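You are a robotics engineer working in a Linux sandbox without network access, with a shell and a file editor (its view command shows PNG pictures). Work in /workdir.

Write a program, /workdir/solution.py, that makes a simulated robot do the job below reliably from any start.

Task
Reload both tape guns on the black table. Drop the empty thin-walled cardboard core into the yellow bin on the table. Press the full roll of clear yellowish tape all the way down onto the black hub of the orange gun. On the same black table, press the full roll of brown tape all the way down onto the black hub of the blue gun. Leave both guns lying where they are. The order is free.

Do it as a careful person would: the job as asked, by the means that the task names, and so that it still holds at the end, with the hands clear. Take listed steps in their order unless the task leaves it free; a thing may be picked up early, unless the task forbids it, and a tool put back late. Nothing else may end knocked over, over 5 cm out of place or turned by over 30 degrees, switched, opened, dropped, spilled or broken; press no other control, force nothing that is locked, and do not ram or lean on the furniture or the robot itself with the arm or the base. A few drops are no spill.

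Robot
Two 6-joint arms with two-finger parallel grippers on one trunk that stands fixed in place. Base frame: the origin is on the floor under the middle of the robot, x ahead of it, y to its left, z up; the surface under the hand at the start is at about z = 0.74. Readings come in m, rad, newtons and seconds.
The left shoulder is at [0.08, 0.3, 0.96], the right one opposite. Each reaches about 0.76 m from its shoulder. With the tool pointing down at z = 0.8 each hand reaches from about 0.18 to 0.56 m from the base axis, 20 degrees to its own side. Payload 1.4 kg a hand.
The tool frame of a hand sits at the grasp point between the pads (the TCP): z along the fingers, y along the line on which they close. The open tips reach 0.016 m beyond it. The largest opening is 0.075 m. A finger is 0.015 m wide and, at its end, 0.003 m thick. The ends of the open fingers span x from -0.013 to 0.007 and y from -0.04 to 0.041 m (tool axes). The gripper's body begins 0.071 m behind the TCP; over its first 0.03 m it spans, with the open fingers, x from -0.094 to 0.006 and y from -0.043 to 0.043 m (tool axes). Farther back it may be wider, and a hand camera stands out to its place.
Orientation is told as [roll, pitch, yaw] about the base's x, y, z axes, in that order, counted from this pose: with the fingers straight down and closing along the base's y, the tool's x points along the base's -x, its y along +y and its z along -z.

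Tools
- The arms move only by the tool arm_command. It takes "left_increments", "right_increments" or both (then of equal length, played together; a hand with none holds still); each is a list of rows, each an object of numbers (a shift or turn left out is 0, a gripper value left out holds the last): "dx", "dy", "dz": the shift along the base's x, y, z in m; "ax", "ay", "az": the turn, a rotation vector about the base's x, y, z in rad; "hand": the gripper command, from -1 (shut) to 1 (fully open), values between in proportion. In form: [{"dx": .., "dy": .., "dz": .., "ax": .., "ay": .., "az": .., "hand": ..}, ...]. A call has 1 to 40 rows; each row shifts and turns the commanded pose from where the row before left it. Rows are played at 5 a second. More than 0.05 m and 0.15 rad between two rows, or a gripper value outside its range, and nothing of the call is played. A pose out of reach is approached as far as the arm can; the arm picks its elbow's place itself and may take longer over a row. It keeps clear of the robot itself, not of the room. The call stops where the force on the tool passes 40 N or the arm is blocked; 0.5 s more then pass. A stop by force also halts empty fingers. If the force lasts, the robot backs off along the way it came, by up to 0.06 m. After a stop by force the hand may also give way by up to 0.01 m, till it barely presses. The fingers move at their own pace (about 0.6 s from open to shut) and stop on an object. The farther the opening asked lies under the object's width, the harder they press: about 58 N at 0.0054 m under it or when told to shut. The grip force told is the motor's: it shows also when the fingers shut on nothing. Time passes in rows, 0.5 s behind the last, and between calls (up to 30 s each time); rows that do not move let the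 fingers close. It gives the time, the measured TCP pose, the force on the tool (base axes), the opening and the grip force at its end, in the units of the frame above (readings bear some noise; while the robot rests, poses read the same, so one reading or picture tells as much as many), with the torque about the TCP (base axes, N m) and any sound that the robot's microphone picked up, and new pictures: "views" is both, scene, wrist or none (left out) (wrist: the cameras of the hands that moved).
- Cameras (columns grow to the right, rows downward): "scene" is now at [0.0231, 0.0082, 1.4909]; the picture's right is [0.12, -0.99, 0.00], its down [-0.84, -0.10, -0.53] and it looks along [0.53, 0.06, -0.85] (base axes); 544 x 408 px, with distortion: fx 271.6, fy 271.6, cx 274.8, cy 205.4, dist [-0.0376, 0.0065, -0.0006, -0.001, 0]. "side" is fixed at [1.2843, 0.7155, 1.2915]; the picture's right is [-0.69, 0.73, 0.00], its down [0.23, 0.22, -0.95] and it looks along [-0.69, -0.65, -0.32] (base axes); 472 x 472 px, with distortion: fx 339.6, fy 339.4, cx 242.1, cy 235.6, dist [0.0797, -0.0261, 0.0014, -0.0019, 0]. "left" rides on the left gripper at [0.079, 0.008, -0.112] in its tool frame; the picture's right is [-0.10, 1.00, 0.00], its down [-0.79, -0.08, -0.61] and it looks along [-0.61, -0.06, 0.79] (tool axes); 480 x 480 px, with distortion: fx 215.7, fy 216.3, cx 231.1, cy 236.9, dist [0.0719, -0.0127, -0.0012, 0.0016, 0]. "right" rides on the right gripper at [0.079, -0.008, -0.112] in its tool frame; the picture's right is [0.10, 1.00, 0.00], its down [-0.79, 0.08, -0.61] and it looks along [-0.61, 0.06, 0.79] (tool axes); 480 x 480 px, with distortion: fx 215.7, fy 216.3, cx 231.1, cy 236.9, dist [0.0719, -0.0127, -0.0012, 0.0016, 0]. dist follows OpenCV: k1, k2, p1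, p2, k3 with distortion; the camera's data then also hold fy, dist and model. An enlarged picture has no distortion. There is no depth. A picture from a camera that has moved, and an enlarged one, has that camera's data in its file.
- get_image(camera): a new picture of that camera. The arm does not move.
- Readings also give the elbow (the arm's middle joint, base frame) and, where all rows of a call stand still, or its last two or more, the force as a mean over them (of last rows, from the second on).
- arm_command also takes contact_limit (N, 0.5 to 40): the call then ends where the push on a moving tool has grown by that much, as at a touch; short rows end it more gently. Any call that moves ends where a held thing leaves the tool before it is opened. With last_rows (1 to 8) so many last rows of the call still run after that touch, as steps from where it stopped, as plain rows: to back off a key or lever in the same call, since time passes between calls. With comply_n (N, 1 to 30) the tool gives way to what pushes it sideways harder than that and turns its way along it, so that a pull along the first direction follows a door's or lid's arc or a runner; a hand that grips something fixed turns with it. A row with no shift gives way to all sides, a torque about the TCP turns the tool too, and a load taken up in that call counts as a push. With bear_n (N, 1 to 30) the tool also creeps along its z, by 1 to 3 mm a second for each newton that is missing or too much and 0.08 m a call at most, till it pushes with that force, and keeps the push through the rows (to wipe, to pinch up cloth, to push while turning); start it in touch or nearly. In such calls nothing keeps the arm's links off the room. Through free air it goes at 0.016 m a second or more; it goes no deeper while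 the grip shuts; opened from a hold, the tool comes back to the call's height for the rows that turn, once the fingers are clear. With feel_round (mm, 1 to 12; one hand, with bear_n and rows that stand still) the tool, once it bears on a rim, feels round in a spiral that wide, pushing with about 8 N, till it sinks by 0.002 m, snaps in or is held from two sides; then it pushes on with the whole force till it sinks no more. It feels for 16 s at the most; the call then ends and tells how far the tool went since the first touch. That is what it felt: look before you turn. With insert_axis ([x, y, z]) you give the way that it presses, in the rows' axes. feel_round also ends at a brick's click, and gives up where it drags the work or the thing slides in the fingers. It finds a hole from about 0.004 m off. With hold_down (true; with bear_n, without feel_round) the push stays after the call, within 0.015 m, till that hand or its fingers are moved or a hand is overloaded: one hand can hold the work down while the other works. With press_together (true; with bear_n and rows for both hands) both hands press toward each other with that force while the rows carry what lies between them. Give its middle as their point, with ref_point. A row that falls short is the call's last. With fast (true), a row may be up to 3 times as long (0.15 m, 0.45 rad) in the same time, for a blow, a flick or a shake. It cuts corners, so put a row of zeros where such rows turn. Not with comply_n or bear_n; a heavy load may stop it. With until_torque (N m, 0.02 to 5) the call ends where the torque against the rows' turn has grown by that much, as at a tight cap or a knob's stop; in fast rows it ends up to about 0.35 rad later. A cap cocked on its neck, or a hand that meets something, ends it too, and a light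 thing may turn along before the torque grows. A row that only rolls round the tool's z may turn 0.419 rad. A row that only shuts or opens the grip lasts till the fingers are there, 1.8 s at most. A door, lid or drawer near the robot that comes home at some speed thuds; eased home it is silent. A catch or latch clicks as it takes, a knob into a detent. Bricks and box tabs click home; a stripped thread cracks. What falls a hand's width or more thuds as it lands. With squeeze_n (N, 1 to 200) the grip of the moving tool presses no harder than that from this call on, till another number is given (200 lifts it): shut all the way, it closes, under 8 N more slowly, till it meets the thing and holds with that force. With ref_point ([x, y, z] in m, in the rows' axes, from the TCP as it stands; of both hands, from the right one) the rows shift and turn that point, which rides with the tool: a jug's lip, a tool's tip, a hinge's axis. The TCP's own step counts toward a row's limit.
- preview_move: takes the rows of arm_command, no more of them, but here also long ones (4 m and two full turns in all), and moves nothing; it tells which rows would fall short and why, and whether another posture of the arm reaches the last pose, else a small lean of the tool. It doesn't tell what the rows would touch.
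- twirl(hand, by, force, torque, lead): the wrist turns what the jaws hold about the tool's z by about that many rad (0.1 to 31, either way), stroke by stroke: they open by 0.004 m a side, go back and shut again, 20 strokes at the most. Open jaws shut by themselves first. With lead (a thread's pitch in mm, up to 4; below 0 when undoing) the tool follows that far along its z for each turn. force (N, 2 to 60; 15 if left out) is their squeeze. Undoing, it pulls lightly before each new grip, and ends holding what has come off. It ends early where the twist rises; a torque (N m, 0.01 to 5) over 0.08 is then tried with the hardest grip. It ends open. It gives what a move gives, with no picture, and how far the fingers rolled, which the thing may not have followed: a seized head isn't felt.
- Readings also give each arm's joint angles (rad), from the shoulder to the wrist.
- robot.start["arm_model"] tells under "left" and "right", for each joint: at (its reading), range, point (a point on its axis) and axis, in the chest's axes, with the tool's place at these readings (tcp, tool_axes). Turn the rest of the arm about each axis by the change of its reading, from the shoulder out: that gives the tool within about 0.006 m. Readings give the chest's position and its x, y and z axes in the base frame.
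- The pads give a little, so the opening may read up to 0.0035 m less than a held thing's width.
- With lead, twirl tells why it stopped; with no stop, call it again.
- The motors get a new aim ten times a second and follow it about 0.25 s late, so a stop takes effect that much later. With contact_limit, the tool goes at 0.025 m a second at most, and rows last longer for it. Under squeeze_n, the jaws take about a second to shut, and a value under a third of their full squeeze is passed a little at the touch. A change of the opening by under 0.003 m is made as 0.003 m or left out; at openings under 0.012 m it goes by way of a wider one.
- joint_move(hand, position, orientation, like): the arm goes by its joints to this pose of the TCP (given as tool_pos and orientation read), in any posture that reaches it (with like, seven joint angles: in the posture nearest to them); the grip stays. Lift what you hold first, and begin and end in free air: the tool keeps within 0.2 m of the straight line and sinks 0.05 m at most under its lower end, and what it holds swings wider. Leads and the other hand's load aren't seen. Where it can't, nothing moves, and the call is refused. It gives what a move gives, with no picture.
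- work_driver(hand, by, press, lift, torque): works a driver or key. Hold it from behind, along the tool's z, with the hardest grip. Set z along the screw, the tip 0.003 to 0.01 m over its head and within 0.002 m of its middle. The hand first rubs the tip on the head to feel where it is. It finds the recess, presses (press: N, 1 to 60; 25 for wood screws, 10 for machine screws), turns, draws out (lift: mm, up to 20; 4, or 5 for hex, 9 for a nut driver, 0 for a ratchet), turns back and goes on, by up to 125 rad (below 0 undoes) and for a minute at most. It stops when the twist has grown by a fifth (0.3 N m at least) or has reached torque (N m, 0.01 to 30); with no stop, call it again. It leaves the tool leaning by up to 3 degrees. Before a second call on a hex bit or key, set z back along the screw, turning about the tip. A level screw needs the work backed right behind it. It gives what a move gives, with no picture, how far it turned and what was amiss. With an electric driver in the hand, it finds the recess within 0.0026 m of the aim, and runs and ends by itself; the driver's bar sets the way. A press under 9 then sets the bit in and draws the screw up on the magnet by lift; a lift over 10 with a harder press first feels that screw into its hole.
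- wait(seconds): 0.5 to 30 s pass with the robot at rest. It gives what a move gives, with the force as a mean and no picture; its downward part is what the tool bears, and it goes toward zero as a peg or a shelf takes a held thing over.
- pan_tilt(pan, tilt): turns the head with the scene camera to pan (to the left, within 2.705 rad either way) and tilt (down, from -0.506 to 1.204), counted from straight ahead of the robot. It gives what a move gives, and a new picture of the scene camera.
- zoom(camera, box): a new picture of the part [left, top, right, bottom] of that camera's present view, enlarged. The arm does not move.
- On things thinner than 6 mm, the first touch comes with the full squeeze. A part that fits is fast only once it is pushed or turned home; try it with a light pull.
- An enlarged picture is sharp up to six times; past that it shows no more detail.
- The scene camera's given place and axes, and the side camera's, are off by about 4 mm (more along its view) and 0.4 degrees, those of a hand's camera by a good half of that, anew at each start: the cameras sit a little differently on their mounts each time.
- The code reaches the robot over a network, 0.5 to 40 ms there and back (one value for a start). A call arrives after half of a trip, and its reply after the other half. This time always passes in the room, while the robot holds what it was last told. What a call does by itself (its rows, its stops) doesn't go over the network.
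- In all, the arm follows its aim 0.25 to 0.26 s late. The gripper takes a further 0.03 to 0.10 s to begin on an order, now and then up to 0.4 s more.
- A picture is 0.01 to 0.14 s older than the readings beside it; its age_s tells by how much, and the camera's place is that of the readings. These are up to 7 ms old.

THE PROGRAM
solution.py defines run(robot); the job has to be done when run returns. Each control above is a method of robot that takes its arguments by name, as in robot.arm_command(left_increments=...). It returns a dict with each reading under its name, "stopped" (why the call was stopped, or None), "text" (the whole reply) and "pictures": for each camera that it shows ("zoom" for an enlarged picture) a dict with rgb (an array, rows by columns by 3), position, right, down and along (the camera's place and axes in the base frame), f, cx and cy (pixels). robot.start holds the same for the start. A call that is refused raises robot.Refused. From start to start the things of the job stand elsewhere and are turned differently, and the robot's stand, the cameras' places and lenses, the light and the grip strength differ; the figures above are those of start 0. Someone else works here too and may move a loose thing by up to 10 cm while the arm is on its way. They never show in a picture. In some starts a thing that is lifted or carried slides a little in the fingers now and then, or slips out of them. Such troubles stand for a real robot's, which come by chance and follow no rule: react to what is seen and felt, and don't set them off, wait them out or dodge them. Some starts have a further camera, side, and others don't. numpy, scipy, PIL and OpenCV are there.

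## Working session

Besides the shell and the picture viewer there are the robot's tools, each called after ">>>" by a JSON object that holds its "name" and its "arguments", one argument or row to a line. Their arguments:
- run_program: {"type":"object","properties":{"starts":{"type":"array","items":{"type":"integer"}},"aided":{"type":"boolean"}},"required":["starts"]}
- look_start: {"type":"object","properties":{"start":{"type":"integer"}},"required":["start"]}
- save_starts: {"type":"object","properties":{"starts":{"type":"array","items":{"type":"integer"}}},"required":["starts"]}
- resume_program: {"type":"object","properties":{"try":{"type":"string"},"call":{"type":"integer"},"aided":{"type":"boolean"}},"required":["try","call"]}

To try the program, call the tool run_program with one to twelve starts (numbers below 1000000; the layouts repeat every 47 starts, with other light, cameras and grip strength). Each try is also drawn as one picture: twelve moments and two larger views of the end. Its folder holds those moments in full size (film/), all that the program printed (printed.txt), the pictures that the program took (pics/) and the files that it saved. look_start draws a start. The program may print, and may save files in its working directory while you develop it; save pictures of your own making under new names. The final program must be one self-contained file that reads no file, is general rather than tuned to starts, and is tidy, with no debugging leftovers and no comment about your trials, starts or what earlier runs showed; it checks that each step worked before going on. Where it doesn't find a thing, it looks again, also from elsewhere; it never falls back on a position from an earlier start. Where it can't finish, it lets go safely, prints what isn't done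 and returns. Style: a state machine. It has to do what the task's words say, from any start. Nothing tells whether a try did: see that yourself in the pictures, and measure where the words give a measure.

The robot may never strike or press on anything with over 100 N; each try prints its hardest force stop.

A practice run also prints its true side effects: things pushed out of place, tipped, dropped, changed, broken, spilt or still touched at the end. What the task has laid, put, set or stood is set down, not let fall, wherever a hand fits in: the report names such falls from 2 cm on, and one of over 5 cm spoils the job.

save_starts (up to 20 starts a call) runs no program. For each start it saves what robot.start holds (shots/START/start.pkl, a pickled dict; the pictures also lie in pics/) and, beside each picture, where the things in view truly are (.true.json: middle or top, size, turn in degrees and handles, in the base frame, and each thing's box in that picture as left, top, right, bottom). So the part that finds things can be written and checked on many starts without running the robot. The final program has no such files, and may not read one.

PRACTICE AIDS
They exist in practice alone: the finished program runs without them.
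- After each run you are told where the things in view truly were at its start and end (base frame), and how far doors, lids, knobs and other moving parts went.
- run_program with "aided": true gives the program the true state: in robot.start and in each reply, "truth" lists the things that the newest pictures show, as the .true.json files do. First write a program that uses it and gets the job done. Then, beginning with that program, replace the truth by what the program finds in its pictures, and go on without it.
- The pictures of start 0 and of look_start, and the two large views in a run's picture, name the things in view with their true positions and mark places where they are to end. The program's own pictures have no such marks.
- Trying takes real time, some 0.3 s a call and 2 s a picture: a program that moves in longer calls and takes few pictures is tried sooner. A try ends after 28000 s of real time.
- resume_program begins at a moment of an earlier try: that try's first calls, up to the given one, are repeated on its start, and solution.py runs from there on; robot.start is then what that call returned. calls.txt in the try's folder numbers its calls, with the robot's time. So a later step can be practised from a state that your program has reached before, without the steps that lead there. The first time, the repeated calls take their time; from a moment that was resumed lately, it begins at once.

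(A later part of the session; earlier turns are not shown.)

```bash
cd /workdir && sed -n 420,1000p solution.py
```

```text
        step = sum(abs(self.view.at_pixels(channel, left) - self.view.at_pixels(channel, right)) for channel in image)
        return float(np.average(np.tanh(step / 0.25).mean(1), weights=np.linalg.norm(along, axis=1) + 1e-6))

    def guesses(self, places):
        """Those of a grid of places at which a bin-sized patch of vivid yellow shows."""
        step = abs(places[1, 0, 0] - places[0, 0, 0])
        yellow = self.view.sample(self.vivid, places)
        score = blur(yellow, 0.05 / step) - 0.8 * blur(yellow, 0.13 / step)
        return [places[i] for i in peaks(score, int(0.12 / step), 4)]

    def fit(self, around):
        """The best pose near a place, and its score."""
        def polish(score, pose, size):
            simplex = np.vstack([pose, pose + np.diag([size, size, 8 * size])])
            options = dict(initial_simplex=simplex, xatol=size / 15, fatol=1e-3, maxfev=90)
            result = minimize(lambda p: -score(p), pose, method="Nelder-Mead", options=options)
            return result.x, -result.fun

        def patch(pose):
            return self.patch_score(pose, self.yellow)

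        def patch_and_edges(width):
            sigma = max(width / self.view.pixel_size(around), 0.7)
            image = [blur(np.log(self.view.rgb[..., i] + 25), sigma) for i in (0, 2)]
            return lambda pose: patch(pose) + self.edge_score(pose, image, 1.5 * sigma)

        coarse, fine = patch_and_edges(0.005), patch_and_edges(0.001)
        rough = [polish(patch, np.r_[around[:2], angle], 0.03) for angle in np.arange(8) * np.pi / 4]
        rough.sort(key=lambda fit: -fit[1])
        poses = [pose + [0, 0, flip] for pose, _ in rough[:3] for flip in (0, np.pi)]
        fits = [polish(fine, polish(coarse, pose, 0.01)[0], 0.003) for pose in poses]
        pose, score = max(fits, key=lambda fit: fit[1])
        return pose, score + self.patch_score(pose, self.vivid)


# ---------------------------------------------------------------- the arms

CAMERA = np.array([0.079, 0.0, -0.112])         # the hand camera, in the tool's axes
TIP = np.array([0.007, 0.0, 0.016])             # the fingertips' leading corner, likewise


class Setback(Exception):
    """A step did not go as planned."""


def tool_axes(yaw, pitch):
    """Tool axes for fingers that close level and lean forward by pitch along a heading."""
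    yaw, pitch = np.broadcast_arrays(yaw, pitch)
    ahead, cos, sin = heading(yaw), np.cos(pitch)[..., None], np.sin(pitch)[..., None]
    return np.stack([-cos * ahead - sin * UP, np.cross(UP, ahead), sin * ahead - cos * UP], -1)


def apply(axes, vector):
    return (axes @ np.asarray(vector)[..., None])[..., 0]


class Linkage:
    """Closed-form kinematics of an arm, in the angles swing, shoulder, elbow, bend, lean, roll."""

    def __init__(self, model, chest):
        joints = [0, 1, 3, 4, 5, 6]
        point = np.array(model["point"])[joints] + chest
        axis = unit(np.array(model["axis"])[joints])
        tcp, axes = np.array(model["tcp"]) + chest, np.array(model["tool_axes"]).T
        wrist = point[5] + axis[5] * ((point[4] - point[5]) @ axis[5])
        self.base = np.array([point[0, 0], point[0, 1], point[1, 2]])
        self.offset = gap_xy(point[1], point[0])
        self.upper, self.fore, self.link = np.linalg.norm(np.diff([*point[1:4], wrist], axis=0), axis=1)
        self.wrist = (wrist - tcp) @ axes
        now = self.angles(tcp, axes)
        sense = []
        for i in range(6):
            nudge = turn(0.01 * axis[i])
            sense.append(np.sign(self.angles(point[i] + nudge @ (tcp - point[i]), nudge @ axes)[i] - now[i]))
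        ranges = np.array(model["range"])[joints] - np.array(model["at"])[joints, None]
        self.low, self.high = np.sort(now[:, None] + np.array(sense)[:, None] * ranges, axis=1).T
        self.low[2] = max(self.low[2], 0.25)

    def angles(self, position, axes):
        """The angles that put the tool at a pose."""
        wrist = position + apply(axes, self.wrist) - self.base
        swing = np.arctan2(wrist[..., 1], wrist[..., 0])
        ahead, fingers = heading(swing), axes[..., 2]
        pitch = np.arctan2((fingers * ahead).sum(-1), -fingers[..., 2])
        lean = np.arcsin(np.clip((fingers * np.cross(UP, ahead)).sum(-1), -1, 1))
        out = np.hypot(wrist[..., 0], wrist[..., 1]) - self.offset - self.link * np.sin(pitch)
        rise = wrist[..., 2] + self.link * np.cos(pitch)
        cosine = (out ** 2 + rise ** 2 - self.upper ** 2 - self.fore ** 2) / (2 * self.upper * self.fore)
        elbow = np.arccos(np.clip(cosine, -1, 1)) - np.maximum(cosine - 1, 0)
        shoulder = np.arctan2(out, rise) - np.arctan2(self.fore * np.sin(elbow), self.upper + self.fore * np.cos(elbow))
        back = tool_axes(swing, pitch)[..., 0]
        roll = np.arctan2((axes[..., 0] * np.cross(fingers, back)).sum(-1), (axes[..., 0] * back).sum(-1))
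        return np.stack([swing, shoulder, elbow, np.pi - pitch - shoulder - elbow, lean, roll], -1)

    def joints(self, angles):
        """Places of the shoulder, the elbow, the forearm's end and the wrist."""
        ahead = heading(angles[..., 0])
        slopes = np.cumsum(angles[..., 1:4], -1)[..., None]
        lengths = np.array([self.upper, self.fore, self.link])[:, None]
        links = lengths * (np.sin(slopes) * ahead[..., None, :] + np.cos(slopes) * UP)
        shoulder = (self.base + self.offset * ahead)[..., None, :]
        return np.concatenate([shoulder, shoulder + np.cumsum(links, -2)], -2)

    def pose(self, angles):
        """The tool's pose at these angles."""
        level = tool_axes(angles[..., 0], np.pi - angles[..., 1:4].sum(-1))
        axes = level @ Rotation.from_euler("XZ", angles[..., 4:] * [-1, 1]).as_matrix()
        return self.joints(angles)[..., 3, :] - apply(axes, self.wrist), axes

    def slack(self, position, axes):
        """How far the joint nearest to its end is from it; below zero the pose is out of reach."""
        angles = self.angles(position, axes)
        return np.minimum(angles - self.low, self.high - angles).min(-1)

    def nearest(self, position, axes):
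        """The pose itself or, where that is out of reach, one close to it."""
        if self.slack(position, axes) >= 0:
            return position, axes
        angles = self.angles(position, axes)
        angles[1:4] += np.array([-0.5, 1.0, -0.5]) * max(self.low[2] - angles[2], 0)
        return self.pose(np.clip(angles, self.low, self.high))


@dataclass
class Load:
    """A tube in the fingers: its rim's centre and normal in the tool's axes."""
    kind: str
    centre: np.ndarray
    normal: np.ndarray

    @property
    def in_sight(self):
        """Whether the hand camera stands far enough above the rim to measure it."""
        return (CAMERA - self.centre) @ self.normal > 0.03

    @property
    def depth(self):
        """How far the fingertips reach into the tube."""
        return (self.centre - TIP) @ self.normal

    def rim(self, position, axes):
        return Rim(position + apply(axes, self.centre), apply(axes, self.normal))

    def balls(self):
        """Balls (x, y, z, radius) that fill the tube, in the tool's axes."""
        out, size = spokes(self.normal, 12), 0.012
        top, bottom = (self.centre - depth * self.normal for depth in (size, TUBE_HEIGHT - size))
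        ring = (RADIUS[self.kind] - size) * out
        rings = [top + ring, bottom + ring, bottom + 0.02 * out[::3]]
        return np.pad(np.concatenate(rings), ((0, 0), (0, 1)), constant_values=size)


def hand_balls(opening):
    """Balls (x, y, z, radius) that fill the gripper and its camera, in the tool's axes."""
    finger = [(0.003, 0.002, 0.012, 0.004), (-0.006, 0.002, 0.012, 0.004), (0.001, 0.004, -0.006, 0.006),
              (-0.014, 0.003, -0.006, 0.005), (-0.001, 0.008, -0.026, 0.009), (-0.024, 0.006, -0.026, 0.008),
              (-0.004, 0.012, -0.047, 0.012), (-0.04, 0.01, -0.047, 0.012), (-0.006, 0.016, -0.068, 0.014),
              (-0.045, 0.014, -0.068, 0.014), (-0.084, 0.008, -0.068, 0.011)]
    fingers = [(x, side * (opening / 2 + y), z, r) for side in (1, -1) for x, y, z, r in finger]
    body = [(x, y, -0.09, 0.022) for x in (-0.015, -0.045, -0.075) for y in (-0.024, 0.024)]
    wrist = [(-0.044, 0, -0.13, 0.034), (-0.044, 0, -0.17, 0.04)]
    camera = [(0.02, 0, -0.126, 0.01), (0.05, 0, -0.124, 0.01), (0.085, 0, -0.12, 0.026)]
    return np.array(fingers + body + wrist + camera)


class Arm:
    """One arm: what it was last told, what it reads, and its moves.

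    The soft joints stop short of what they are told, so the arm keeps a lead (shift and turn)
    that it adds to its orders.
    """

    def __init__(self, link, name):
        self.link, self.name = link, name
        self.linkage = Linkage(link.reply["arm_model"][name], np.array(link.reply["chest position"]))
        self.load = None
        self.opening = OPEN
        self.told = self.pose
        self.lead = np.zeros(6)
        outward = np.sign(self.linkage.base[1]) * 1.45
        aside = flat(self.linkage.base) + 0.26 * heading(outward) + (TABLE + 0.235) * UP
        self.rest = aside, tool_axes(outward, 0.0)

    @property
    def pose(self):
        reply = self.link.reply
        axes = Rotation.from_euler("xyz", reply[self.name + "_orientation"]).as_matrix() @ FINGERS_DOWN
        return np.array(reply[self.name + "_tool_pos"], float), axes

    @property
    def gap(self):
        return self.link.reply[self.name + "_finger_gap"]

    @property
    def push(self):
        """The upward force on the tool."""
        return self.link.reply[self.name + "_wrist_force"][2]

    @property
    def parked(self):
        return gap_xy(self.pose[0], self.rest[0]) < 0.05

    def pinches(self, kind):
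        """Whether the fingers are shut on something as thick as that tube's wall."""
        return self.opening == 0 and max(wall(kind) - 0.005, 0.002) < self.gap < wall(kind) + 0.005

    def balls(self, position, axes, opening, load=None):
        """The hand, and what it holds, as balls in the base frame."""
        local = hand_balls(opening) if load is None else np.vstack([hand_balls(opening), load.balls()])
        return position[..., None, :] + local[:, :3] @ np.swapaxes(axes, -1, -2), local[:, 3]

    def play(self, poses, opening=None, still=0):
        """Send the tool through the poses, a row each, then stand for some rows."""
        rows, (position, axes) = [], self.told
        for next_position, next_axes in (self.linkage.nearest(*pose) for pose in poses):
            step = np.r_[next_position - position, turn_vector(next_axes @ axes.T)]
            parts = int(max(np.linalg.norm(step[:3]) / 0.049, np.linalg.norm(step[3:]) / 0.148)) + 1
            rows += [dict(zip(("dx", "dy", "dz", "ax", "ay", "az"), map(float, step / parts))) for _ in range(parts)]
            position, axes = next_position, next_axes
        rows += [{"dx": 0.0} for _ in range(still)]
        if opening is not None:
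            rows[0]["hand"] = float(np.clip(2 * opening / OPEN - 1, -1, 1))
            self.opening = opening
        for first in range(0, len(rows), 40):
            reply = self.link.call("arm_command", **{self.name + "_increments": rows[first:first + 40]})
            if reply["stopped"] or "as far as the arm can" in reply["text"]:
                self.told, self.lead = self.pose, np.zeros(6)
                raise Setback(f"the {self.name} arm stopped: {reply['stopped'] or 'out of reach'}")
        self.told = position, axes

    def line(self, position, axes, pace=0.02, opening=None, still=1):
        """Tell the tool a straight way to a pose."""
        start, start_axes = self.told
        spin = turn_vector(axes @ start_axes.T)
        count = int(max(np.linalg.norm(position - start) / pace, np.linalg.norm(spin) / 0.08)) + 1
        shares = np.arange(1, count + 1) / count
        self.play([(start + (position - start) * s, turn(spin * s) @ start_axes) for s in shares], opening, still)

    def steer(self, position, axes, pace=0.012):
        """Move to a pose, leading the soft joints by what they fell short the last time."""
        self.line(position + self.lead[:3], turn(self.lead[3:]) @ axes, pace)
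        return self.learn(position, axes)

    def settle(self, position, axes, within=0.003):
        """Steer to a pose again and again until the tool is there."""
        for _ in range(4):
            if abs(self.steer(position, axes)[:3]).max() < within:
                break

    def learn(self, position, axes):
        """Add to the lead how far the tool is from a pose that it was to reach; gives that miss."""
        reached, reached_axes = self.pose
        miss = np.r_[position - reached, turn_vector(axes @ reached_axes.T)]
        limit = np.repeat([0.035, 0.1], 3)
        self.lead = np.clip(self.lead + miss, -limit, limit)
        return miss

    def take_lead(self):
        """Take the lead from what the tool is told now; gives the tool's pose."""
        self.lead = np.zeros(6)
        self.learn(*self.told)
        return self.pose

    def rise(self, height):
        """Go straight up, at first in short steps that hold the tool to its line."""
        position, axes = self.take_lead()
        for step in (0.01, 0.02, height):
            self.steer(position + step * UP, axes, pace=0.015)

    def push_down(self, distance, force):
        """Sink straight by a distance, or until the tool presses with a force; gives the distance left."""
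        position, axes = self.take_lead()
        left, ordered, lift = distance, 0.0, self.lead[2]
        while left > 0.003:
            lag = ordered - (distance - left)
            if lag > 0.06 or (lag > 0.012 and self.push > force):
                break
            ordered += min(left, 0.01)
            self.lead[2] = lift
            self.steer(position - ordered * UP, axes, pace=0.006)
            left = distance - (position[2] - self.pose[0][2])
        return left

    def relax(self):
        """Stop straining against what the tool rests on."""
        self.line(*self.pose)
        self.lead = np.zeros(6)

    def grip(self, opening):
        self.play([], opening, still=4)


class Link:
    """The robot, with its newest readings."""

    def __init__(self, robot):
        self.robot, self.reply = robot, robot.start

    def call(self, name, **arguments):
        try:
            reply = getattr(self.robot, name)(**arguments)
        except self.robot.Refused as refusal:
            raise Setback(f"{name} was refused: {refusal}") from refusal
        if "left_tool_pos" in reply:
            self.reply = reply
        return reply


# ---------------------------------------------------------------- the table

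# Upright blocks (x0, y0, x1, y1, radius, height) in a gun's frame, whose origin is its hub.
HUB_BLOCKS = [(0, 0, 0, 0, 0.04, HUB_TOP), (0, 0, 0, 0, 0.012, 0.097)]
GUN_BLOCKS = [(0.086, 0.003, 0.086, -0.053, 0.006, 0.079), (0.035, -0.1, 0.062, -0.099, 0.021, 0.084),
              (0.08, -0.088, 0.1, -0.068, 0.006, 0.08), (0.1, -0.068, 0.118, -0.075, 0.004, 0.08),
              (0.02, -0.114, -0.025, -0.122, 0.003, 0.08), (0.105, -0.002, 0.198, 0.026, 0.021, 0.058)]
# The robot's own plate, arm feet and mast, in the base frame.
ROBOT_BLOCKS = [(0.06, -0.34, 0.06, 0.34, 0.107, 0.853), (0.147, -0.425, 0.147, 0.425, 0.02, 0.853),
                (0.06, 0.3, 0.06, 0.3, 0.055, 1.0), (0.06, -0.3, 0.06, -0.3, 0.055, 1.0), (0, 0, 0, 0, 0.05, 1.6)]


@dataclass
class Placed:
    """Where a gun's hub or the bin's middle stands on the table, and which way it lies."""
    foot: np.ndarray
    heading: float

    def to_base(self, points):
        return self.foot + np.asarray(points, float) @ turn(self.heading * UP).T

    def to_own(self, points):
        return (points - self.foot) @ turn(self.heading * UP)

    def blocks(self, own):
        return [(*self.to_base([x0, y0, 0])[:2], *self.to_base([x1, y1, 0])[:2], radius, TABLE + height)
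                for x0, y0, x1, y1, radius, height in own]


@dataclass
class World:
    """What was last seen of the things."""
    tubes: dict = field(default_factory=dict)
    guns: dict = field(default_factory=dict)
    bin: Placed = None

    def blocks(self, without=()):
        """All obstacles as upright blocks, less the tubes and the guns' hubs named in `without`."""
        blocks = list(ROBOT_BLOCKS)
        for kind, rim in self.tubes.items():
            if kind not in without:
                top = rim.centre[2] + RADIUS[kind] * np.sin(rim.tilt)
                blocks.append((*rim.centre[:2], *rim.foot[:2], RADIUS[kind], top))
        for colour, gun in self.guns.items():
            blocks += gun.blocks(GUN_BLOCKS + ([] if colour in without else HUB_BLOCKS))
        if self.bin:
            x, y, height = BIN_SIZE / [2, 2, 1] - [0.003, 0.003, 0]
            corners = [(x, y), (-x, y), (-x, -y), (x, -y)]
            blocks += self.bin.blocks([(*corners[i - 1], *corners[i], 0.004, height) for i in range(4)])
        return np.array(blocks)

    def clearance(self, centres, radii, without=()):
        """The least distance from sets of balls to the table and what stands on it."""
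        x, y, z = np.moveaxis(centres, -1, 0)
        least = z - TABLE
        for x0, y0, x1, y1, radius, top in self.blocks(without):
            dx, dy = x1 - x0, y1 - y0
            share = np.clip(((x - x0) * dx + (y - y0) * dy) / (dx * dx + dy * dy + 1e-12), 0, 1)
            beside, above = np.hypot(x - x0 - share * dx, y - y0 - share * dy) - radius, z - top
            outside = np.hypot(np.maximum(beside, 0), np.maximum(above, 0))
            least = np.minimum(least, outside + np.minimum(np.maximum(beside, above), 0))
        return (least - radii).min(-1)

    def in_bin(self, point):
        return self.bin is not None and bool((abs(self.bin.to_own(point)[:2]) < BIN_SIZE[:2] / 2).all())

    def over_seat(self, kind):
        """How far a roll on its own hub is from being home; None if it isn't on it."""
        rim, gun = self.tubes.get(kind), self.guns.get(GUN_OF.get(kind))
        if rim is None or gun is None or gap_xy(rim.foot, gun.foot) > 0.012 or rim.foot[2] > TABLE + HUB_TOP - 0.005:
            return None
        return rim.foot[2] - TABLE - SEAT


class Eyes:
    """The cameras. The head camera is levelled on the rims that stand on the table."""

    def __init__(self, link):
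        self.link = link
        self.shift, self.twist = np.zeros(3), np.eye(3)
        self.levelled = False
        self.whole = None

    def corrected(self, picture):
        view = View(picture)
        view.position, view.axes = view.position + view.axes @ self.shift, view.axes @ self.twist
        return view

    def aim(self, pan, tilt):
        self.whole = self.corrected(self.link.call("pan_tilt", pan=float(pan), tilt=float(tilt))["pictures"]["scene"])
        return self.whole

    def overview(self):
        self.whole = self.corrected(self.link.call("get_image", camera="scene")["pictures"]["scene"])
        return self.whole

    def close_up(self, point, half):
        """An enlarged head picture that shows at least `half` metres round a point."""
        size = self.whole.size
        box = size / size[1] * np.clip(half / self.whole.pixel_size(point), size[1] / 12, size[1] / 2)
        middle = np.clip(self.whole.project(point), box, size - box)
        corners = [int(round(v)) for v in np.r_[middle - box, middle + box]]
        return self.corrected(self.link.call("zoom", camera="scene", box=corners)["pictures"]["zoom"])

    def from_hand(self, arm):
        return View(self.link.call("get_image", camera=arm.name)["pictures"][arm.name])

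    def level(self, rims):
        """Find the head camera's error in height and tilt from rims known to stand on the table."""
        view = self.whole

        def misses(x):
            tilt = turn(np.r_[x[1:], 0])
            heights = np.array([view.position[2] + x[0] + (tilt @ (rim.centre - view.position))[2] for rim in rims])
            leans = np.ravel([(tilt @ rim.normal)[:2] for rim in rims])
            return np.r_[(heights - TABLE - TUBE_HEIGHT) / 0.0007, leans / 0.0025, x / [0.006, 0.008, 0.008]]

        x = least_squares(misses, np.zeros(3), x_scale=0.005, loss="soft_l1").x
        tilt = turn(np.r_[x[1:], 0])
        self.shift, self.twist = x[0] * view.axes[2], view.axes.T @ tilt @ view.axes
        for rim in rims:
            rim.centre, rim.normal = view.position + x[0] * UP + tilt @ (rim.centre - view.position), tilt @ rim.normal
        view.position, view.axes = view.position + x[0] * UP, tilt @ view.axes
        self.levelled = True

    @staticmethod
    def places(height, step):
        """A grid over all that is in front of the robot, at a height over the table."""
        return grid(np.arange(0.15, 1.0, step), span(0.85, step), [TABLE + height])[:, :, 0]

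    def find_tubes(self, world, wanted):
        """Add the standing tubes of this view to the world, until the wanted kinds are there."""
        found = []
        for guess in rim_guesses(self.whole, self.places(TUBE_HEIGHT + 0.003, 0.0025), UP, 0.7, 15, len(RADIUS) + 3):
            if wanted <= set(world.tubes):
                break
            view = self.close_up(guess, 0.09)
            rim = find_rim(view, guess, within=0.025, least=0.6)
            if rim and abs(rim.foot[2] - TABLE - 0.03) < 0.06:
                kind = "core" if world.in_bin(rim.centre) else tube_kind(view, rim)
                if world.tubes.setdefault(kind, rim) is rim and rim.tilt < 0.04 and abs(rim.foot[2] - TABLE) < 0.02:
                    found.append(rim)
        if found and not self.levelled:
            self.level(found)

    def knob_near(self, foot, colour, within=0.03):
        """A hub's foot from a close look at its knob, or None."""
        top = flat(foot) + (TABLE + KNOB_TOP) * UP
        view = self.close_up(top, within + 0.04)
        if within > 0.05:
            top, score = find_knob(view, top, within, colour)
            if score < KNOB_MATCH or not view.shows(top, 30):
                return None
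            within = 0.006
        top, score = find_knob(view, top, within, colour)
        return top - KNOB_TOP * UP if score >= KNOB_MATCH else None

    def find_gun(self, colour, last=None):
        """A gun, sought first where it was last seen and then wherever its colour shows; or None."""
        searches = [(last.foot, 0.03)] if last else []
        searches += [(guess, 0.16) for guess in gun_guesses(self.whole, self.places(0.05, 0.005), colour)]
        for around, within in searches:
            foot = self.knob_near(around, colour, within)
            if foot is not None:
                return Placed(foot, gun_heading(self.whole, foot, colour))
        return None

    def find_bin(self):
        finder = BinFinder(self.whole)
        for guess in finder.guesses(self.places(0.07, 0.005)):
            pose, score = finder.fit(guess)
            if score >= BIN_MATCH:
                return Placed(np.r_[pose[:2], TABLE], pose[2])
        return None

    def bin_mouth(self, placed):
        """How yellow each square millimetre of the bin's opening looks."""
        own = grid(span(BIN_SIZE[0] / 2 - 0.008, 0.001), span(BIN_SIZE[1] / 2 - 0.008, 0.001), BIN_SIZE[2:])[:, :, 0]
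        view = self.close_up(placed.foot + BIN_SIZE[2] * UP, 0.14)
        return blur(paint(view.colours(placed.to_base(own)), "yellow"), 1.5)

    def has_moved(self, foot, colour):
        """Whether a thing's colour shows round it where it didn't in the last whole picture."""
        places = foot + grid(span(0.3, 0.004), span(0.3, 0.004), [0.05])[:, :, 0]
        before, now = (blur(paint(view.colours(places), colour), 1.0) for view in (self.whole, self.overview()))
        new = (now > 0.6) & (maximum_filter(before, 5) < 0.2)
        return new.sum() > 20 + 0.15 * (before > 0.6).sum()


# ---------------------------------------------------------------- planning

GRIP_LENGTH = 0.026                             # how far the fingers reach along a wall
HOVER = 0.075                                   # height over a rim from which the hand comes down
WAY_CLEARANCE, SAG_PER_REACH = 0.025, 0.06      # room kept on the way, and more per metre of reach
YAWS = np.radians(np.arange(-180.0, 180.0, 10.0))


def nominal_load(kind, pitch, side):
    """Where an upright tube lies in a hand that takes its wall; side is where its middle is."""
    axes = tool_axes(0.0, pitch)
    middle = (RADIUS[kind] + BORE) / 2 - 0.001
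    ahead = 0.009 * np.cos(pitch) - GRIP_LENGTH * np.sin(pitch) / 2
    centre = axes @ TIP + [ahead, side * middle, GRIP_LENGTH * np.cos(pitch)]
    return Load(kind, centre @ axes, UP @ axes)


def pose_for(load, centre, axes):
    """The tool's pose that puts a load's rim at a centre."""
    return centre - apply(axes, load.centre), axes


def rate(arm, world, position, axes, opening, without, load=None):
    """The cost of poses for nearness to joint ends and obstacles; infinite where they won't do."""
    angles, slack = arm.linkage.angles(position, axes), arm.linkage.slack(position, axes)
    centres, radii = arm.balls(position, axes, opening, load)
    clear = world.clearance(centres, radii, without)
    shoulder, elbow = (arm.linkage.joints(angles)[..., i, None, :] for i in (0, 1))
    upper = shoulder + np.linspace(0, 1, 6)[:, None] * (elbow - shoulder)
    camera = position + apply(axes, CAMERA)
    clear = np.minimum(clear, np.linalg.norm(upper - camera[..., None, :], axis=-1).min(-1) - 0.08)
    cost = 4 * np.maximum(0.3 - slack, 0) + 100 * np.maximum(0.025 - clear, 0) + 0.25 * abs(angles[..., 4:]).sum(-1)
    cost += 2 * np.maximum(np.linalg.norm(position - arm.linkage.base, axis=-1) - 0.45, 0)
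    return np.where((slack > 0.07) & (clear > 0.005), cost, np.inf)


def hiding_cost(arm, eye, load, position, axes):
    """The cost of poses for how much of a held rim the arm hides from the head camera."""
    centres, radii = arm.balls(position, axes, wall(load.kind))
    joints = arm.linkage.joints(arm.linkage.angles(position, axes))
    limbs = [joints[..., i, :] * (1 - share) + joints[..., i + 1, :] * share
             for i, count in ((1, 5), (2, 3)) for share in np.linspace(0, 1, count)]
    centres = np.concatenate([centres, np.stack(limbs, -2)], -2) - eye
    radii = np.r_[radii, np.full(len(limbs), 0.045)]
    rim = position[..., None, :] + (load.centre + CARD * spokes(load.normal, 16)) @ np.swapaxes(axes, -1, -2) - eye
    along = unit(rim) @ np.swapaxes(centres, -1, -2)
    off = (centres ** 2).sum(-1)[..., None, :] - along ** 2
    hidden = ((off < radii ** 2) & (along < np.linalg.norm(rim, axis=-1)[..., None])).any(-1).mean(-1)
    return 8 * np.maximum(hidden - 0.25, 0)


def best_axes(arm, world, load, rim, heights, opening, without, eye=None):
    """The best way round a tube for a hand that holds it at some heights over a rim: cost and tool axes."""
    straight = turn_onto(FINGERS_DOWN @ load.normal, UP) @ FINGERS_DOWN
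    ways = turn_onto(UP, rim.normal) @ turn(np.multiply.outer(YAWS, UP)) @ straight
    centres = rim.centre + np.multiply.outer(heights, rim.normal)
    position, axes = pose_for(load, centres, np.repeat(ways[:, None], len(heights), 1))
    cost = rate(arm, world, position, axes, opening, without)
    if eye is not None:
        cost += hiding_cost(arm, eye, load, position, axes)
    return cost.max(1).min(), ways[cost.max(1).argmin()]


def standing_at(spot, lift=0.0):
    """The rim of a tube that stands upright at a spot, or that much above it."""
    return Rim(flat(spot) + (TABLE + TUBE_HEIGHT + lift) * UP, UP)


def plan_pick(arm, world, load, rim):
    return best_axes(arm, world, load, rim, [0.0, 0.04, HOVER, 0.1], wall(load.kind) + GRASP_PLAY, [load.kind])


def plan_mount(arm, world, load, eye):
    colour = GUN_OF[load.kind]
    seat = standing_at(world.guns[colour].foot, SEAT)
    opening = wall(load.kind) + RELEASE_PLAY
    return best_axes(arm, world, load, seat, [0.012, 0.06, 0.135], opening, [load.kind, colour], eye)


def plan_stand(arm, world, load, spot):
    return best_axes(arm, world, load, standing_at(spot), [0.0, 0.04, 0.1], wall(load.kind) + GRASP_PLAY, [load.kind])


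def plan_drop(arm, world, load, eye):
```

View /workdir/runs/019_start108/film.png

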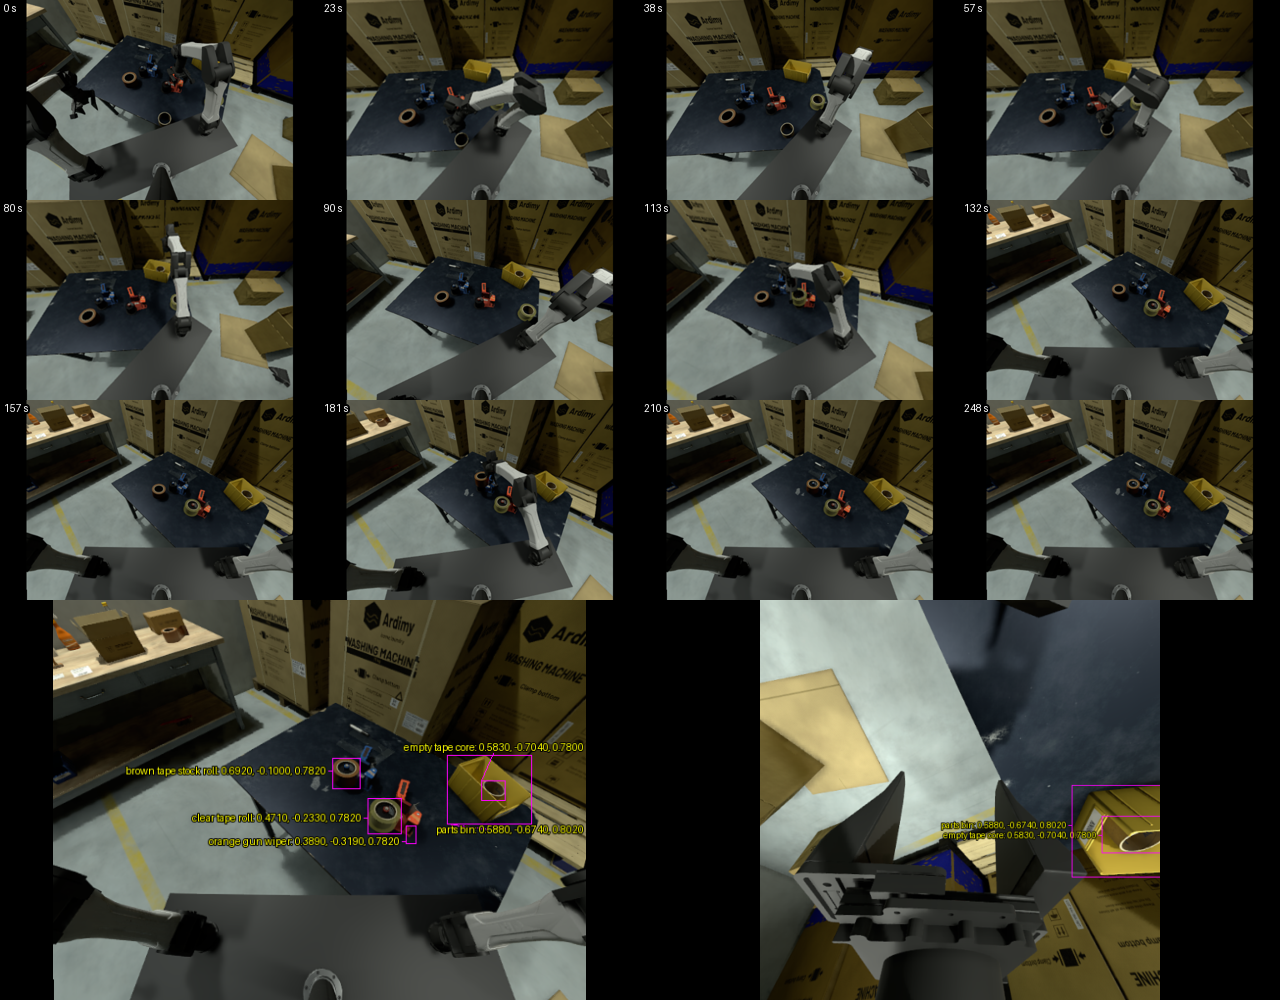

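```bash
cd /workdir && sed -n 1000,1490p solution.py
```

```text
def plan_drop(arm, world, load, eye):
    """The best pose from which to let the core go into the bin: cost, and position, axes, the way down to it."""
    own = grid(span(0.06, 0.015), span(0.014, 0.007), [0.0]).reshape(-1, 3)
    spots = world.bin.to_base(own)
    toward = bearing(world.bin.foot - arm.linkage.base)
    turns = grid(toward + span(0.6, 0.15), np.radians(np.arange(10.0, 91.0, 10.0))).reshape(-1, 2)
    axes = tool_axes(*turns.T)
    tilt = np.arccos(np.clip(apply(axes, load.normal)[:, 2], -1, 1))
    middle = load.centre - TUBE_HEIGHT / 2 * load.normal
    above = TABLE + BIN_SIZE[2] + 0.08
    position = spots[:, None] - apply(axes, middle) + (above - TABLE) * UP
    spot, way = np.nonzero((arm.linkage.slack(position, axes) > 0.07) & (tilt < 1.15))
    if not len(spot):
        return np.inf, None
    position, axes = position[spot, way], axes[way]
    body = load.balls()
    inside = world.bin.to_own(position[:, None] + body[:, :3] @ np.swapaxes(axes, -1, -2))
    room = ((BIN_SIZE[:2] / 2 - [0.012, 0.005] - abs(inside[..., :2])).min(-1) - body[:, 3]).min(1)
    cost = np.where(room > 0.008, 100 * np.maximum(0.03 - room, 0), np.inf)
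    cost += 1.5 * tilt[way] ** 2 + 0.5 * abs(turns[way, 0] - toward)
    keep = np.argsort(cost)[:60]
    cost = cost[keep] + 0.6 * hiding_cost(arm, eye, load, position[keep], axes[keep])
    sinks = np.arange(0.0, 0.15, 0.02)
    position = position[keep, None] - np.multiply.outer(sinks, UP)
    axes = np.repeat(axes[keep, None], len(sinks), 1)
    on_way = np.maximum.accumulate(rate(arm, world, position, axes, DROP_OPENING, ["core"], load), 1)
    cost = cost[:, None] + on_way + 10 * (sinks[-1] - sinks)
    best = np.unravel_index(cost.argmin(), cost.shape)
    return cost[best], (position[best], axes[best], sinks[best[1]])


def plan_press(arm, world, kind, rim):
    """The best way to put both open fingertips on a roll's face: cost, axes, TCP from the rim."""
    ways = grid(YAWS, np.radians(np.arange(10.0, 66.0, 5.0)), [-1.0, 1.0]).reshape(-1, 3)
    axes = tool_axes(ways[:, 0], ways[:, 1])
    chord = 0.027 * ways[:, 2:] * heading(ways[:, 0])
    offset = chord - apply(axes, TIP)
    heights = np.array([-0.004, 0.03, HOVER])
    position = rim.centre + offset[:, None] + np.multiply.outer(heights, UP)
    stack = np.repeat(axes[:, None], len(heights), 1)
    cost = rate(arm, world, position, stack, OPEN, [kind, GUN_OF[kind]]).max(1)
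    cost += np.where(arm.linkage.slack(position[:, 0] - 0.04 * UP, axes) > 0.05, 0, np.inf)
    cost += 1.5 * abs(ways[:, 1] - 0.35) + 0.3 * (ways[:, 2] > 0) + 400 * chord @ flat(rim.normal)
    best = cost.argmin()
    return cost[best], axes[best], offset[best]


@dataclass
class Errand:
    """One tube's trip: which arm takes it how, and to where ("hub", "bin" or "table")."""
    cost: float
    arm: Arm
    load: Load
    axes: np.ndarray
    goal: str
    spot: np.ndarray = None


def holds(kind):
    """The ways to hold a tube, with what each costs."""
    best = 0.6 if kind == "core" else 0.4
    for pitch in np.radians(np.arange(0.0, 41.0 if kind == "core" else 61.0, 5.0)):
        for side in (1, -1):
            yield 2.5 * abs(pitch - best), nominal_load(kind, pitch, side)


def rank_holds(arms, kind, ending):
    """Every arm and hold for which an ending can be planned, the cheapest first."""
    ways = [(cost + ending(arm, load)[0], arm, load) for arm in arms for cost, load in holds(kind)]
    return sorted((way for way in ways if np.isfinite(way[0])), key=lambda way: way[0])


def best_errand(world, rim, ways, goal, spot=None):
    """The cheapest of the ranked ways with which the tube can also be picked up, or None."""
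    best = None
    for cost, arm, load in ways:
        if best and cost >= best.cost:
            break
        extra, axes = plan_pick(arm, world, load, rim)
        if np.isfinite(extra) and (best is None or cost + extra < best.cost):
            best = Errand(cost + extra, arm, load, axes, goal, spot)
    return best


def free_spots(world, kind):
    """Places with room for a tube; they lie between things, so they are on the table."""
    feet = [rim.foot for rim in world.tubes.values()] + [gun.foot for gun in world.guns.values()]
    feet += [gun.to_base([0.19, 0.025, 0]) for gun in world.guns.values()]
    hull = cv2.convexHull(np.array(feet, np.float32)[:, :2].copy())
    spots = grid(np.arange(0.2, 0.8, 0.03), span(0.7, 0.03), [TABLE + 0.03]).reshape(-1, 3)
    spots = spots[[cv2.pointPolygonTest(hull, (float(x), float(y)), True) > -0.01 for x, y, _ in spots]]
    ring = spots[:, None] + np.vstack([np.zeros(3), (RADIUS[kind] - 0.005) * spokes(UP, 12), 0.025 * spokes(UP, 6)])
    return spots[world.clearance(ring, 0.005, [kind]) > 0.02]


def plan_relay(arms, world, kind, ways):
    """A trip to a free place from which the tube can be brought home."""
    rim = world.tubes[kind]
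    options = []
    for spot in free_spots(world, kind):
        onward = best_errand(world, standing_at(spot), ways[:3], "table")
        if onward and gap_xy(spot, rim.centre) > 0.04:
            options.append((onward.cost + 2 * gap_xy(spot, rim.centre), spot))
    for _, spot in sorted(options, key=lambda option: option[0])[:8]:
        stands = rank_holds(arms, kind, lambda arm, load: plan_stand(arm, world, load, spot))
        errand = best_errand(world, rim, stands, "table", spot)
        if errand:
            return errand
    return None


def plan_errand(arms, world, kind, eye, relay):
    """The trip that brings a tube home or, with relay and failing that, nearer to it."""
    ending, goal = (plan_drop, "bin") if kind == "core" else (plan_mount, "hub")
    ways = rank_holds(arms, kind, lambda arm, load: ending(arm, world, load, eye))
    errand = best_errand(world, world.tubes[kind], ways, goal)
    return plan_relay(arms, world, kind, ways) if relay and ways and errand is None else errand


def ladder(linkage, position, axes, floor):
    """The arm's angles at steps straight above a pose, from a floor up, as far as it reaches well."""
    steps = position + np.multiply.outer(np.arange(0.0, 0.25, 0.015), UP)
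    axes = np.repeat(axes[None], len(steps), 0)
    top = max(np.minimum.accumulate(linkage.slack(steps, axes) > 0.15).sum(), 1)
    return linkage.angles(steps, axes)[min((steps[:, 2] < floor).sum(), top - 1):top]


def plan_way(arm, world, goal, without):
    """Poses from where the tool is told to be to a goal: up as far as needed, across, and down."""
    linkage, ends = arm.linkage, (arm.told, goal)
    wanted = WAY_CLEARANCE + SAG_PER_REACH * max(gap_xy(end[0], linkage.base) for end in ends)
    floor = TABLE if arm.load else max(end[0][2] for end in ends)
    here, there = (ladder(linkage, *end, floor) for end in ends)
    heights = grid(*(linkage.pose(steps)[0][:, 2] for steps in (here, there)))
    effort = 4 * heights.max(-1) + heights.sum(-1)
    best = None
    for i, j in sorted(np.ndindex(effort.shape), key=effort.__getitem__):
        path = linkage.pose(here[i] + np.linspace(0, 1, 40)[:, None] * (there[j] - here[i]))
        clear = world.clearance(*arm.balls(*path, max(arm.gap, arm.opening), arm.load), without).min()
        if best is None or clear > best[0] + 0.002:
            best = clear, path
        if clear >= wanted:
            break
    if best[0] < 0.003:
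        raise Setback(f"no free way for the {arm.name} arm")
    return paced([ends[0], *zip(*best[1]), goal], 0.028 if arm.load else 0.04)


def paced(poses, pace):
    """A way through poses, cut into rows of about `pace` metres that start and end gently."""
    positions = np.array([position for position, _ in poses])
    turns = Rotation.from_matrix([axes for _, axes in poses])
    shifts, spins = np.linalg.norm(np.diff(positions, axis=0), axis=1), (turns[1:] * turns[:-1].inv()).magnitude()
    times = np.r_[0, np.cumsum(np.maximum(shifts / pace, spins / 0.12) + 1e-6)]
    count = int(times[-1] * 1.15) + 2
    share = np.arange(1, count + 1) / count
    moments = np.minimum(times[-1] * (share - 0.5 * np.sin(2 * np.pi * share) / (2 * np.pi)), times[-1])
    places = np.stack([np.interp(moments, times, values) for values in positions.T], -1)
    return list(zip(places, Slerp(times, turns)(moments).as_matrix()))


# ---------------------------------------------------------------- the job

HEAD_TILT = 0.95
HEAD_POSES = [(0.0, HEAD_TILT), (0.6, HEAD_TILT), (-0.6, HEAD_TILT), (0.0, 0.7), (0.0, 1.2)]
MOST_TRIPS, MOST_PRESSES = 8, 4                 # for each tube
MOST_SETBACKS = 24                              # after so many, no new step is begun
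SEATED_WITHIN = 0.003                           # a roll this near to its seat is home
SAFE_DEPTH = 0.010                              # a shallower hold is taken anew
CORE_PATCH = 400                                # square millimetres of the bin's yellow that a core in it hides
TOUCH_FORCE, MOUNT_FORCE, PRESS_FORCE = 8.0, 16.0, 14.0
UNDONE = {"core": "the empty core is not in the yellow bin",
          "clear": "the clear roll is not pressed home on the orange gun",
          "brown": "the brown roll is not pressed home on the blue gun"}


class State(Enum):
    SURVEY = auto()
    CHOOSE = auto()
    APPROACH = auto()
    GRASP = auto()
    DROP = auto()
    ALIGN = auto()
    MOUNT = auto()
    STAND = auto()
    PRESS = auto()
    RECOVER = auto()
    END = auto()


class Job:
    """The state machine. Each state is a method that returns the next state or raises a Setback."""

    def __init__(self, robot):
        self.link = Link(robot)
        self.arms = [Arm(self.link, name) for name in ("left", "right")]
        self.eyes = Eyes(self.link)
        self.world = World()
        self.kind = self.arm = self.errand = self.held = self.empty_bin = None
        self.finished = set()
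        self.trips, self.presses = Counter(), Counter()
        self.setbacks = []

    def run(self):
        steps = {State.SURVEY: self.survey, State.CHOOSE: self.choose, State.APPROACH: self.approach,
                 State.GRASP: self.grasp, State.DROP: self.drop, State.ALIGN: self.align, State.MOUNT: self.mount,
                 State.STAND: self.stand, State.PRESS: self.press, State.RECOVER: self.recover}
        state = State.SURVEY
        while state is not State.END:
            try:
                state = steps[state]()
            except Setback as setback:
                print(f"Setback in {state.name}: {setback}.")
                self.setbacks.append(state)
                state = State.RECOVER if len(self.setbacks) < MOST_SETBACKS + 4 else State.END
        for kind, text in UNDONE.items():
            if not self.done(kind):
                print(f"Not done: {text}.")

    # -- what several states share

    def done(self, kind):
        """Whether the last survey shows a tube where it belongs; a roll must have been pressed, too."""
        rim, height = self.world.tubes.get(kind), self.world.over_seat(kind)
        if kind == "core":
            return self.world.in_bin(rim.centre) if rim else kind in self.finished
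        return kind in self.finished and height is not None and height < SEATED_WITHIN

    def workable(self, kind):
        """Whether a tube still needs work, and it and its goal have been found."""
        goal = self.world.bin if kind == "core" else self.world.guns.get(GUN_OF[kind])
        return goal is not None and kind in self.world.tubes and not self.done(kind)

    def travel(self, arm, goal, opening=None, without=()):
        """Move an arm to a pose by a way that is clear of the things."""
        arm.play(plan_way(arm, self.world, goal, without), opening, still=1)
        arm.lead = np.zeros(6)
        arm.learn(*goal)

    def park(self):
        """Bring both hands to the sides, clear of the things and out of the head camera's view."""
        for arm in self.arms:
            if not arm.parked:
                self.travel(arm, arm.rest, without=[self.kind])
                arm.told = arm.pose

    def rim_near(self, view, rim, **options):
        return find_rim(view, rim.centre, rim.normal, full=self.kind != "core", **options)

    def sight(self, rim, within):
        """A tube by the hand camera: its rim as the arm must aim for it, and the hand's skew."""
        seen = self.rim_near(self.eyes.from_hand(self.arm), rim, within=0.03, lean=0.12)
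        if seen:
            skew, position = turn_onto(rim.normal, seen.normal), self.arm.pose[0]
            centre = position + skew.T @ (seen.centre - position)
            if np.linalg.norm(centre - rim.centre) < within:
                return Rim(centre, rim.normal), skew
        raise Setback(f"the {self.kind} tube isn't where it was")

    def check_hold(self):
        """See that the tube is in the fingers, and measure how it lies there."""
        arm = self.arm
        if not arm.pinches(self.kind):
            raise Setback(f"the {self.kind} tube isn't in the hand")
        if arm.load.in_sight:
            position, axes = arm.pose
            seen = self.rim_near(self.eyes.from_hand(arm), arm.load.rim(position, axes), least=0.35, lean=0.2)
            if seen is None:
                raise Setback(f"the {self.kind} tube isn't seen in the hand")
            arm.load = Load(self.kind, (seen.centre - position) @ axes, seen.normal @ axes)

    def check_bin(self):
        """See whether the core has arrived: it hides yellow that showed while the bin was empty."""
        self.eyes.overview()
        hidden = (self.empty_bin > 0.5) & (self.eyes.bin_mouth(self.world.bin) < 0.25)
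        self.empty_bin = None
        if hidden.sum() > CORE_PATCH:
            self.finished.add("core")

    def held_rim(self):
        """The held tube's rim as the head camera sees it, or None."""
        expected = self.arm.load.rim(*self.arm.pose)
        return self.rim_near(self.eyes.close_up(expected.centre, 0.08), expected, within=0.025, lean=0.2)

    def let_go(self, play):
        """Open the fingers on a tube that has its support, and draw them out of it."""
        arm = self.arm
        arm.relax()
        arm.grip(wall(self.kind) + play)
        arm.load = None
        arm.rise(0.06)

    # -- the states

    def survey(self):
        """Take the arms out of the way and look at the whole table."""
        self.park()
        if self.empty_bin is not None:
            self.check_bin()
        last, world = self.world, World()
        wanted = set(RADIUS) - (self.finished & {"core"})
        for pan, tilt in HEAD_POSES:
            self.eyes.aim(pan, tilt)
            world.bin = world.bin or self.eyes.find_bin()
            self.eyes.find_tubes(world, wanted)
            for colour in GUN_OF.values():
                gun = world.guns.get(colour) or self.eyes.find_gun(colour, last.guns.get(colour))
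                if gun:
                    world.guns[colour] = gun
            if world.bin and len(world.guns) == len(GUN_OF) and wanted <= set(world.tubes):
                break
        self.world = world
        return State.CHOOSE

    def choose(self):
        """Pick the next step from what the table shows."""
        if len(self.setbacks) >= MOST_SETBACKS:
            return State.END
        todo = [kind for kind in RADIUS if self.workable(kind)]
        on_hub = [kind for kind in todo if self.world.over_seat(kind) is not None]
        for kind in on_hub:
            if self.presses[kind] < MOST_PRESSES:
                self.kind = kind
                self.presses[kind] += 1
                return State.PRESS
        loose = [kind for kind in todo if kind not in on_hub and self.trips[kind] < MOST_TRIPS]
        for relay in (False, True):
            for kind in loose:
                self.errand = plan_errand(self.arms, self.world, kind, self.eyes.whole.position, relay)
                if self.errand:
                    self.kind, self.arm = kind, self.errand.arm
                    self.finished.discard(kind)
                    self.trips[kind] += 1
                    self.face_goal()
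                    return State.APPROACH
        return State.END

    def face_goal(self):
        """Turn the head to where the tube is to go, and take a fresh look at that place."""
        goal = self.world.bin if self.kind == "core" else self.world.guns[GUN_OF[self.kind]]
        self.eyes.aim(bearing(goal.foot), HEAD_TILT)
        if self.kind == "core":
            self.world.bin = self.eyes.find_bin() or goal
            self.empty_bin = self.eyes.bin_mouth(self.world.bin)
        else:
            foot = self.eyes.knob_near(goal.foot, GUN_OF[self.kind])
            if foot is None:
                raise Setback(f"the {GUN_OF[self.kind]} gun's hub isn't where it was")
            goal.foot = foot

    def approach(self):
        """Bring the open fingers round the tube's wall, guided by the hand camera."""
        arm, load, axes, rim = self.arm, self.errand.load, self.errand.axes, self.world.tubes[self.kind]
        self.travel(arm, pose_for(load, rim.centre + HOVER * rim.normal, axes), wall(self.kind) + GRASP_PLAY)
        for leeway, height, within in ((0.04, 0.04, 0.005), (0.012, 0.0, 0.003)):
            rim, skew = self.sight(rim, leeway)
            arm.settle(pose_for(load, rim.centre + height * rim.normal, axes)[0], skew @ axes, within)
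        if load.in_sight:
            rim, _ = self.sight(rim, 0.012)
        miss = pose_for(load, rim.centre, axes)[0] - arm.pose[0]
        if np.linalg.norm(miss) > 0.009:
            raise Setback("the fingers don't get down beside the wall")
        return State.GRASP

    def grasp(self):
        """Shut the fingers, lift a little and see that the tube came along."""
        arm = self.arm
        arm.grip(0.0)
        if not arm.pinches(self.kind):
            raise Setback(f"the fingers shut to {arm.gap * 1000:.0f} mm, which isn't the wall")
        arm.load = self.errand.load
        arm.rise(0.05)
        self.check_hold()
        if arm.load.depth < SAFE_DEPTH:
            raise Setback(f"the {self.kind} tube hangs on the very fingertips")
        return {"bin": State.DROP, "hub": State.ALIGN, "table": State.STAND}[self.errand.goal]

    def drop(self):
        """Carry the core into the bin's mouth and let it go."""
        arm = self.arm
        cost, way = plan_drop(arm, self.world, arm.load, self.eyes.whole.position)
        if not np.isfinite(cost):
            raise Setback("the bin can't be reached with this hold")
        position, axes, sink = way
        self.travel(arm, (position + sink * UP, axes), without=["core"])
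        if self.eyes.has_moved(self.world.bin.foot, "yellow"):
            raise Setback("the bin isn't where it was")
        self.check_hold()
        seen = self.held_rim()
        if seen:
            position = position + arm.load.rim(*arm.pose).centre - seen.centre
        for share in (0.5, 0.0):
            arm.steer(position + share * sink * UP, axes)
        arm.grip(DROP_OPENING)
        arm.grip(0.0)
        if arm.pinches("core"):
            raise Setback("the core hangs on a finger")
        arm.load = None
        arm.rise(sink)
        return State.SURVEY

    def align(self):
        """Carry the roll over its hub and line it up, guided by the head camera."""
        arm, colour = self.arm, GUN_OF[self.kind]
        hub = self.world.guns[colour].foot
        cost, axes = plan_mount(arm, self.world, arm.load, self.eyes.whole.position)
        if not np.isfinite(cost):
            raise Setback("the hub can't be reached with this hold")
        self.travel(arm, pose_for(arm.load, standing_at(hub, 0.14).centre, axes), without=[self.kind])
        if self.eyes.has_moved(hub, colour):
            raise Setback(f"the {colour} gun isn't where it was")
        self.check_hold()
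        for attempt, height in enumerate((0.125, 0.11, 0.096, 0.084, 0.084, 0.084, 0.096, 0.084, 0.084, 0.084, 0.084)):
            rim = self.held = self.held_rim()
            if rim is None:
                raise Setback(f"the head camera doesn't see the held {self.kind} roll")
            leeway = max(1.0, attempt / 6)
            if rim.foot[2] < TABLE + 0.092 and gap_xy(rim.foot, hub) < 0.0025 * leeway and rim.tilt < 0.025 * leeway:
                return State.MOUNT
            (position, axes), straight = arm.pose, turn_onto(rim.normal, UP)
            arm.steer(hub + height * UP + straight @ (position - rim.foot), straight @ axes)
        raise Setback("the roll can't be lined up with the hub")

    def mount(self):
        """Push the roll down over the hub as far as the inner finger can go, and let it go."""
        arm = self.arm
        lowest = max(HUB_TOP - TUBE_HEIGHT + arm.load.depth, SEAT)
        left = arm.push_down(self.held.foot[2] - TABLE - lowest, MOUNT_FORCE)
        if lowest + left > 0.045:
            raise Setback("the roll jams on top of the hub")
        self.let_go(RELEASE_PLAY)
        return State.SURVEY

    def stand(self):
        """Set the held tube down on the free place nearest to the errand's spot."""
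        arm, wish = self.arm, self.errand.spot
        for spot in sorted([wish, *free_spots(self.world, self.kind)], key=lambda spot: gap_xy(spot, wish)):
            cost, axes = plan_stand(arm, self.world, arm.load, spot)
            if np.isfinite(cost):
                goal = pose_for(arm.load, standing_at(spot, 0.045).centre, axes)
                self.travel(arm, goal, without=[self.kind])
                arm.steer(*goal)
                arm.push_down(0.09, TOUCH_FORCE)
                self.let_go(GRASP_PLAY)
                return State.SURVEY
        raise Setback("no free place is within reach")

    def press(self):
        """Press on the roll's face with both fingertips."""
        rim = self.world.tubes[self.kind]
        options = [(plan_press(arm, self.world, self.kind, rim), arm) for arm in self.arms]
        (cost, axes, offset), arm = min(options, key=lambda option: option[0][0])
        if not np.isfinite(cost):
            raise Setback("no hand reaches the roll to press it")
        self.arm = arm
        self.travel(arm, (rim.centre + offset + HOVER * UP, axes), OPEN)
        for leeway, height in ((0.04, 0.035), (0.012, 0.012)):
            rim, skew = self.sight(rim, leeway)
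            arm.settle(rim.centre + offset + height * UP, skew @ axes, 0.005)
        arm.push_down(0.1, PRESS_FORCE * (1.7 if self.kind in self.finished else 1.0))
        arm.relax()
        arm.rise(0.06)
        self.finished.add(self.kind)
        return State.SURVEY

    def recover(self):
        """Get the hand clear after a setback; a tube that is still held is set down first."""
        arm = self.arm
        if arm is None or arm.parked:
            return State.SURVEY
        if arm.load and arm.pinches(self.kind):
            if self.setbacks[-2:] != [State.STAND] * 2:
                self.errand.spot = self.world.tubes[self.kind].foot
                if arm.push > TOUCH_FORCE:
                    arm.relax()
                arm.rise(0.05)
                return State.STAND
            arm.push_down(0.3, TOUCH_FORCE)
        if arm.opening == 0:
            self.let_go(GRASP_PLAY)
        else:
            arm.relax()
            arm.rise(0.06)
        return State.SURVEY


def run(robot):
    Job(robot).run()
```

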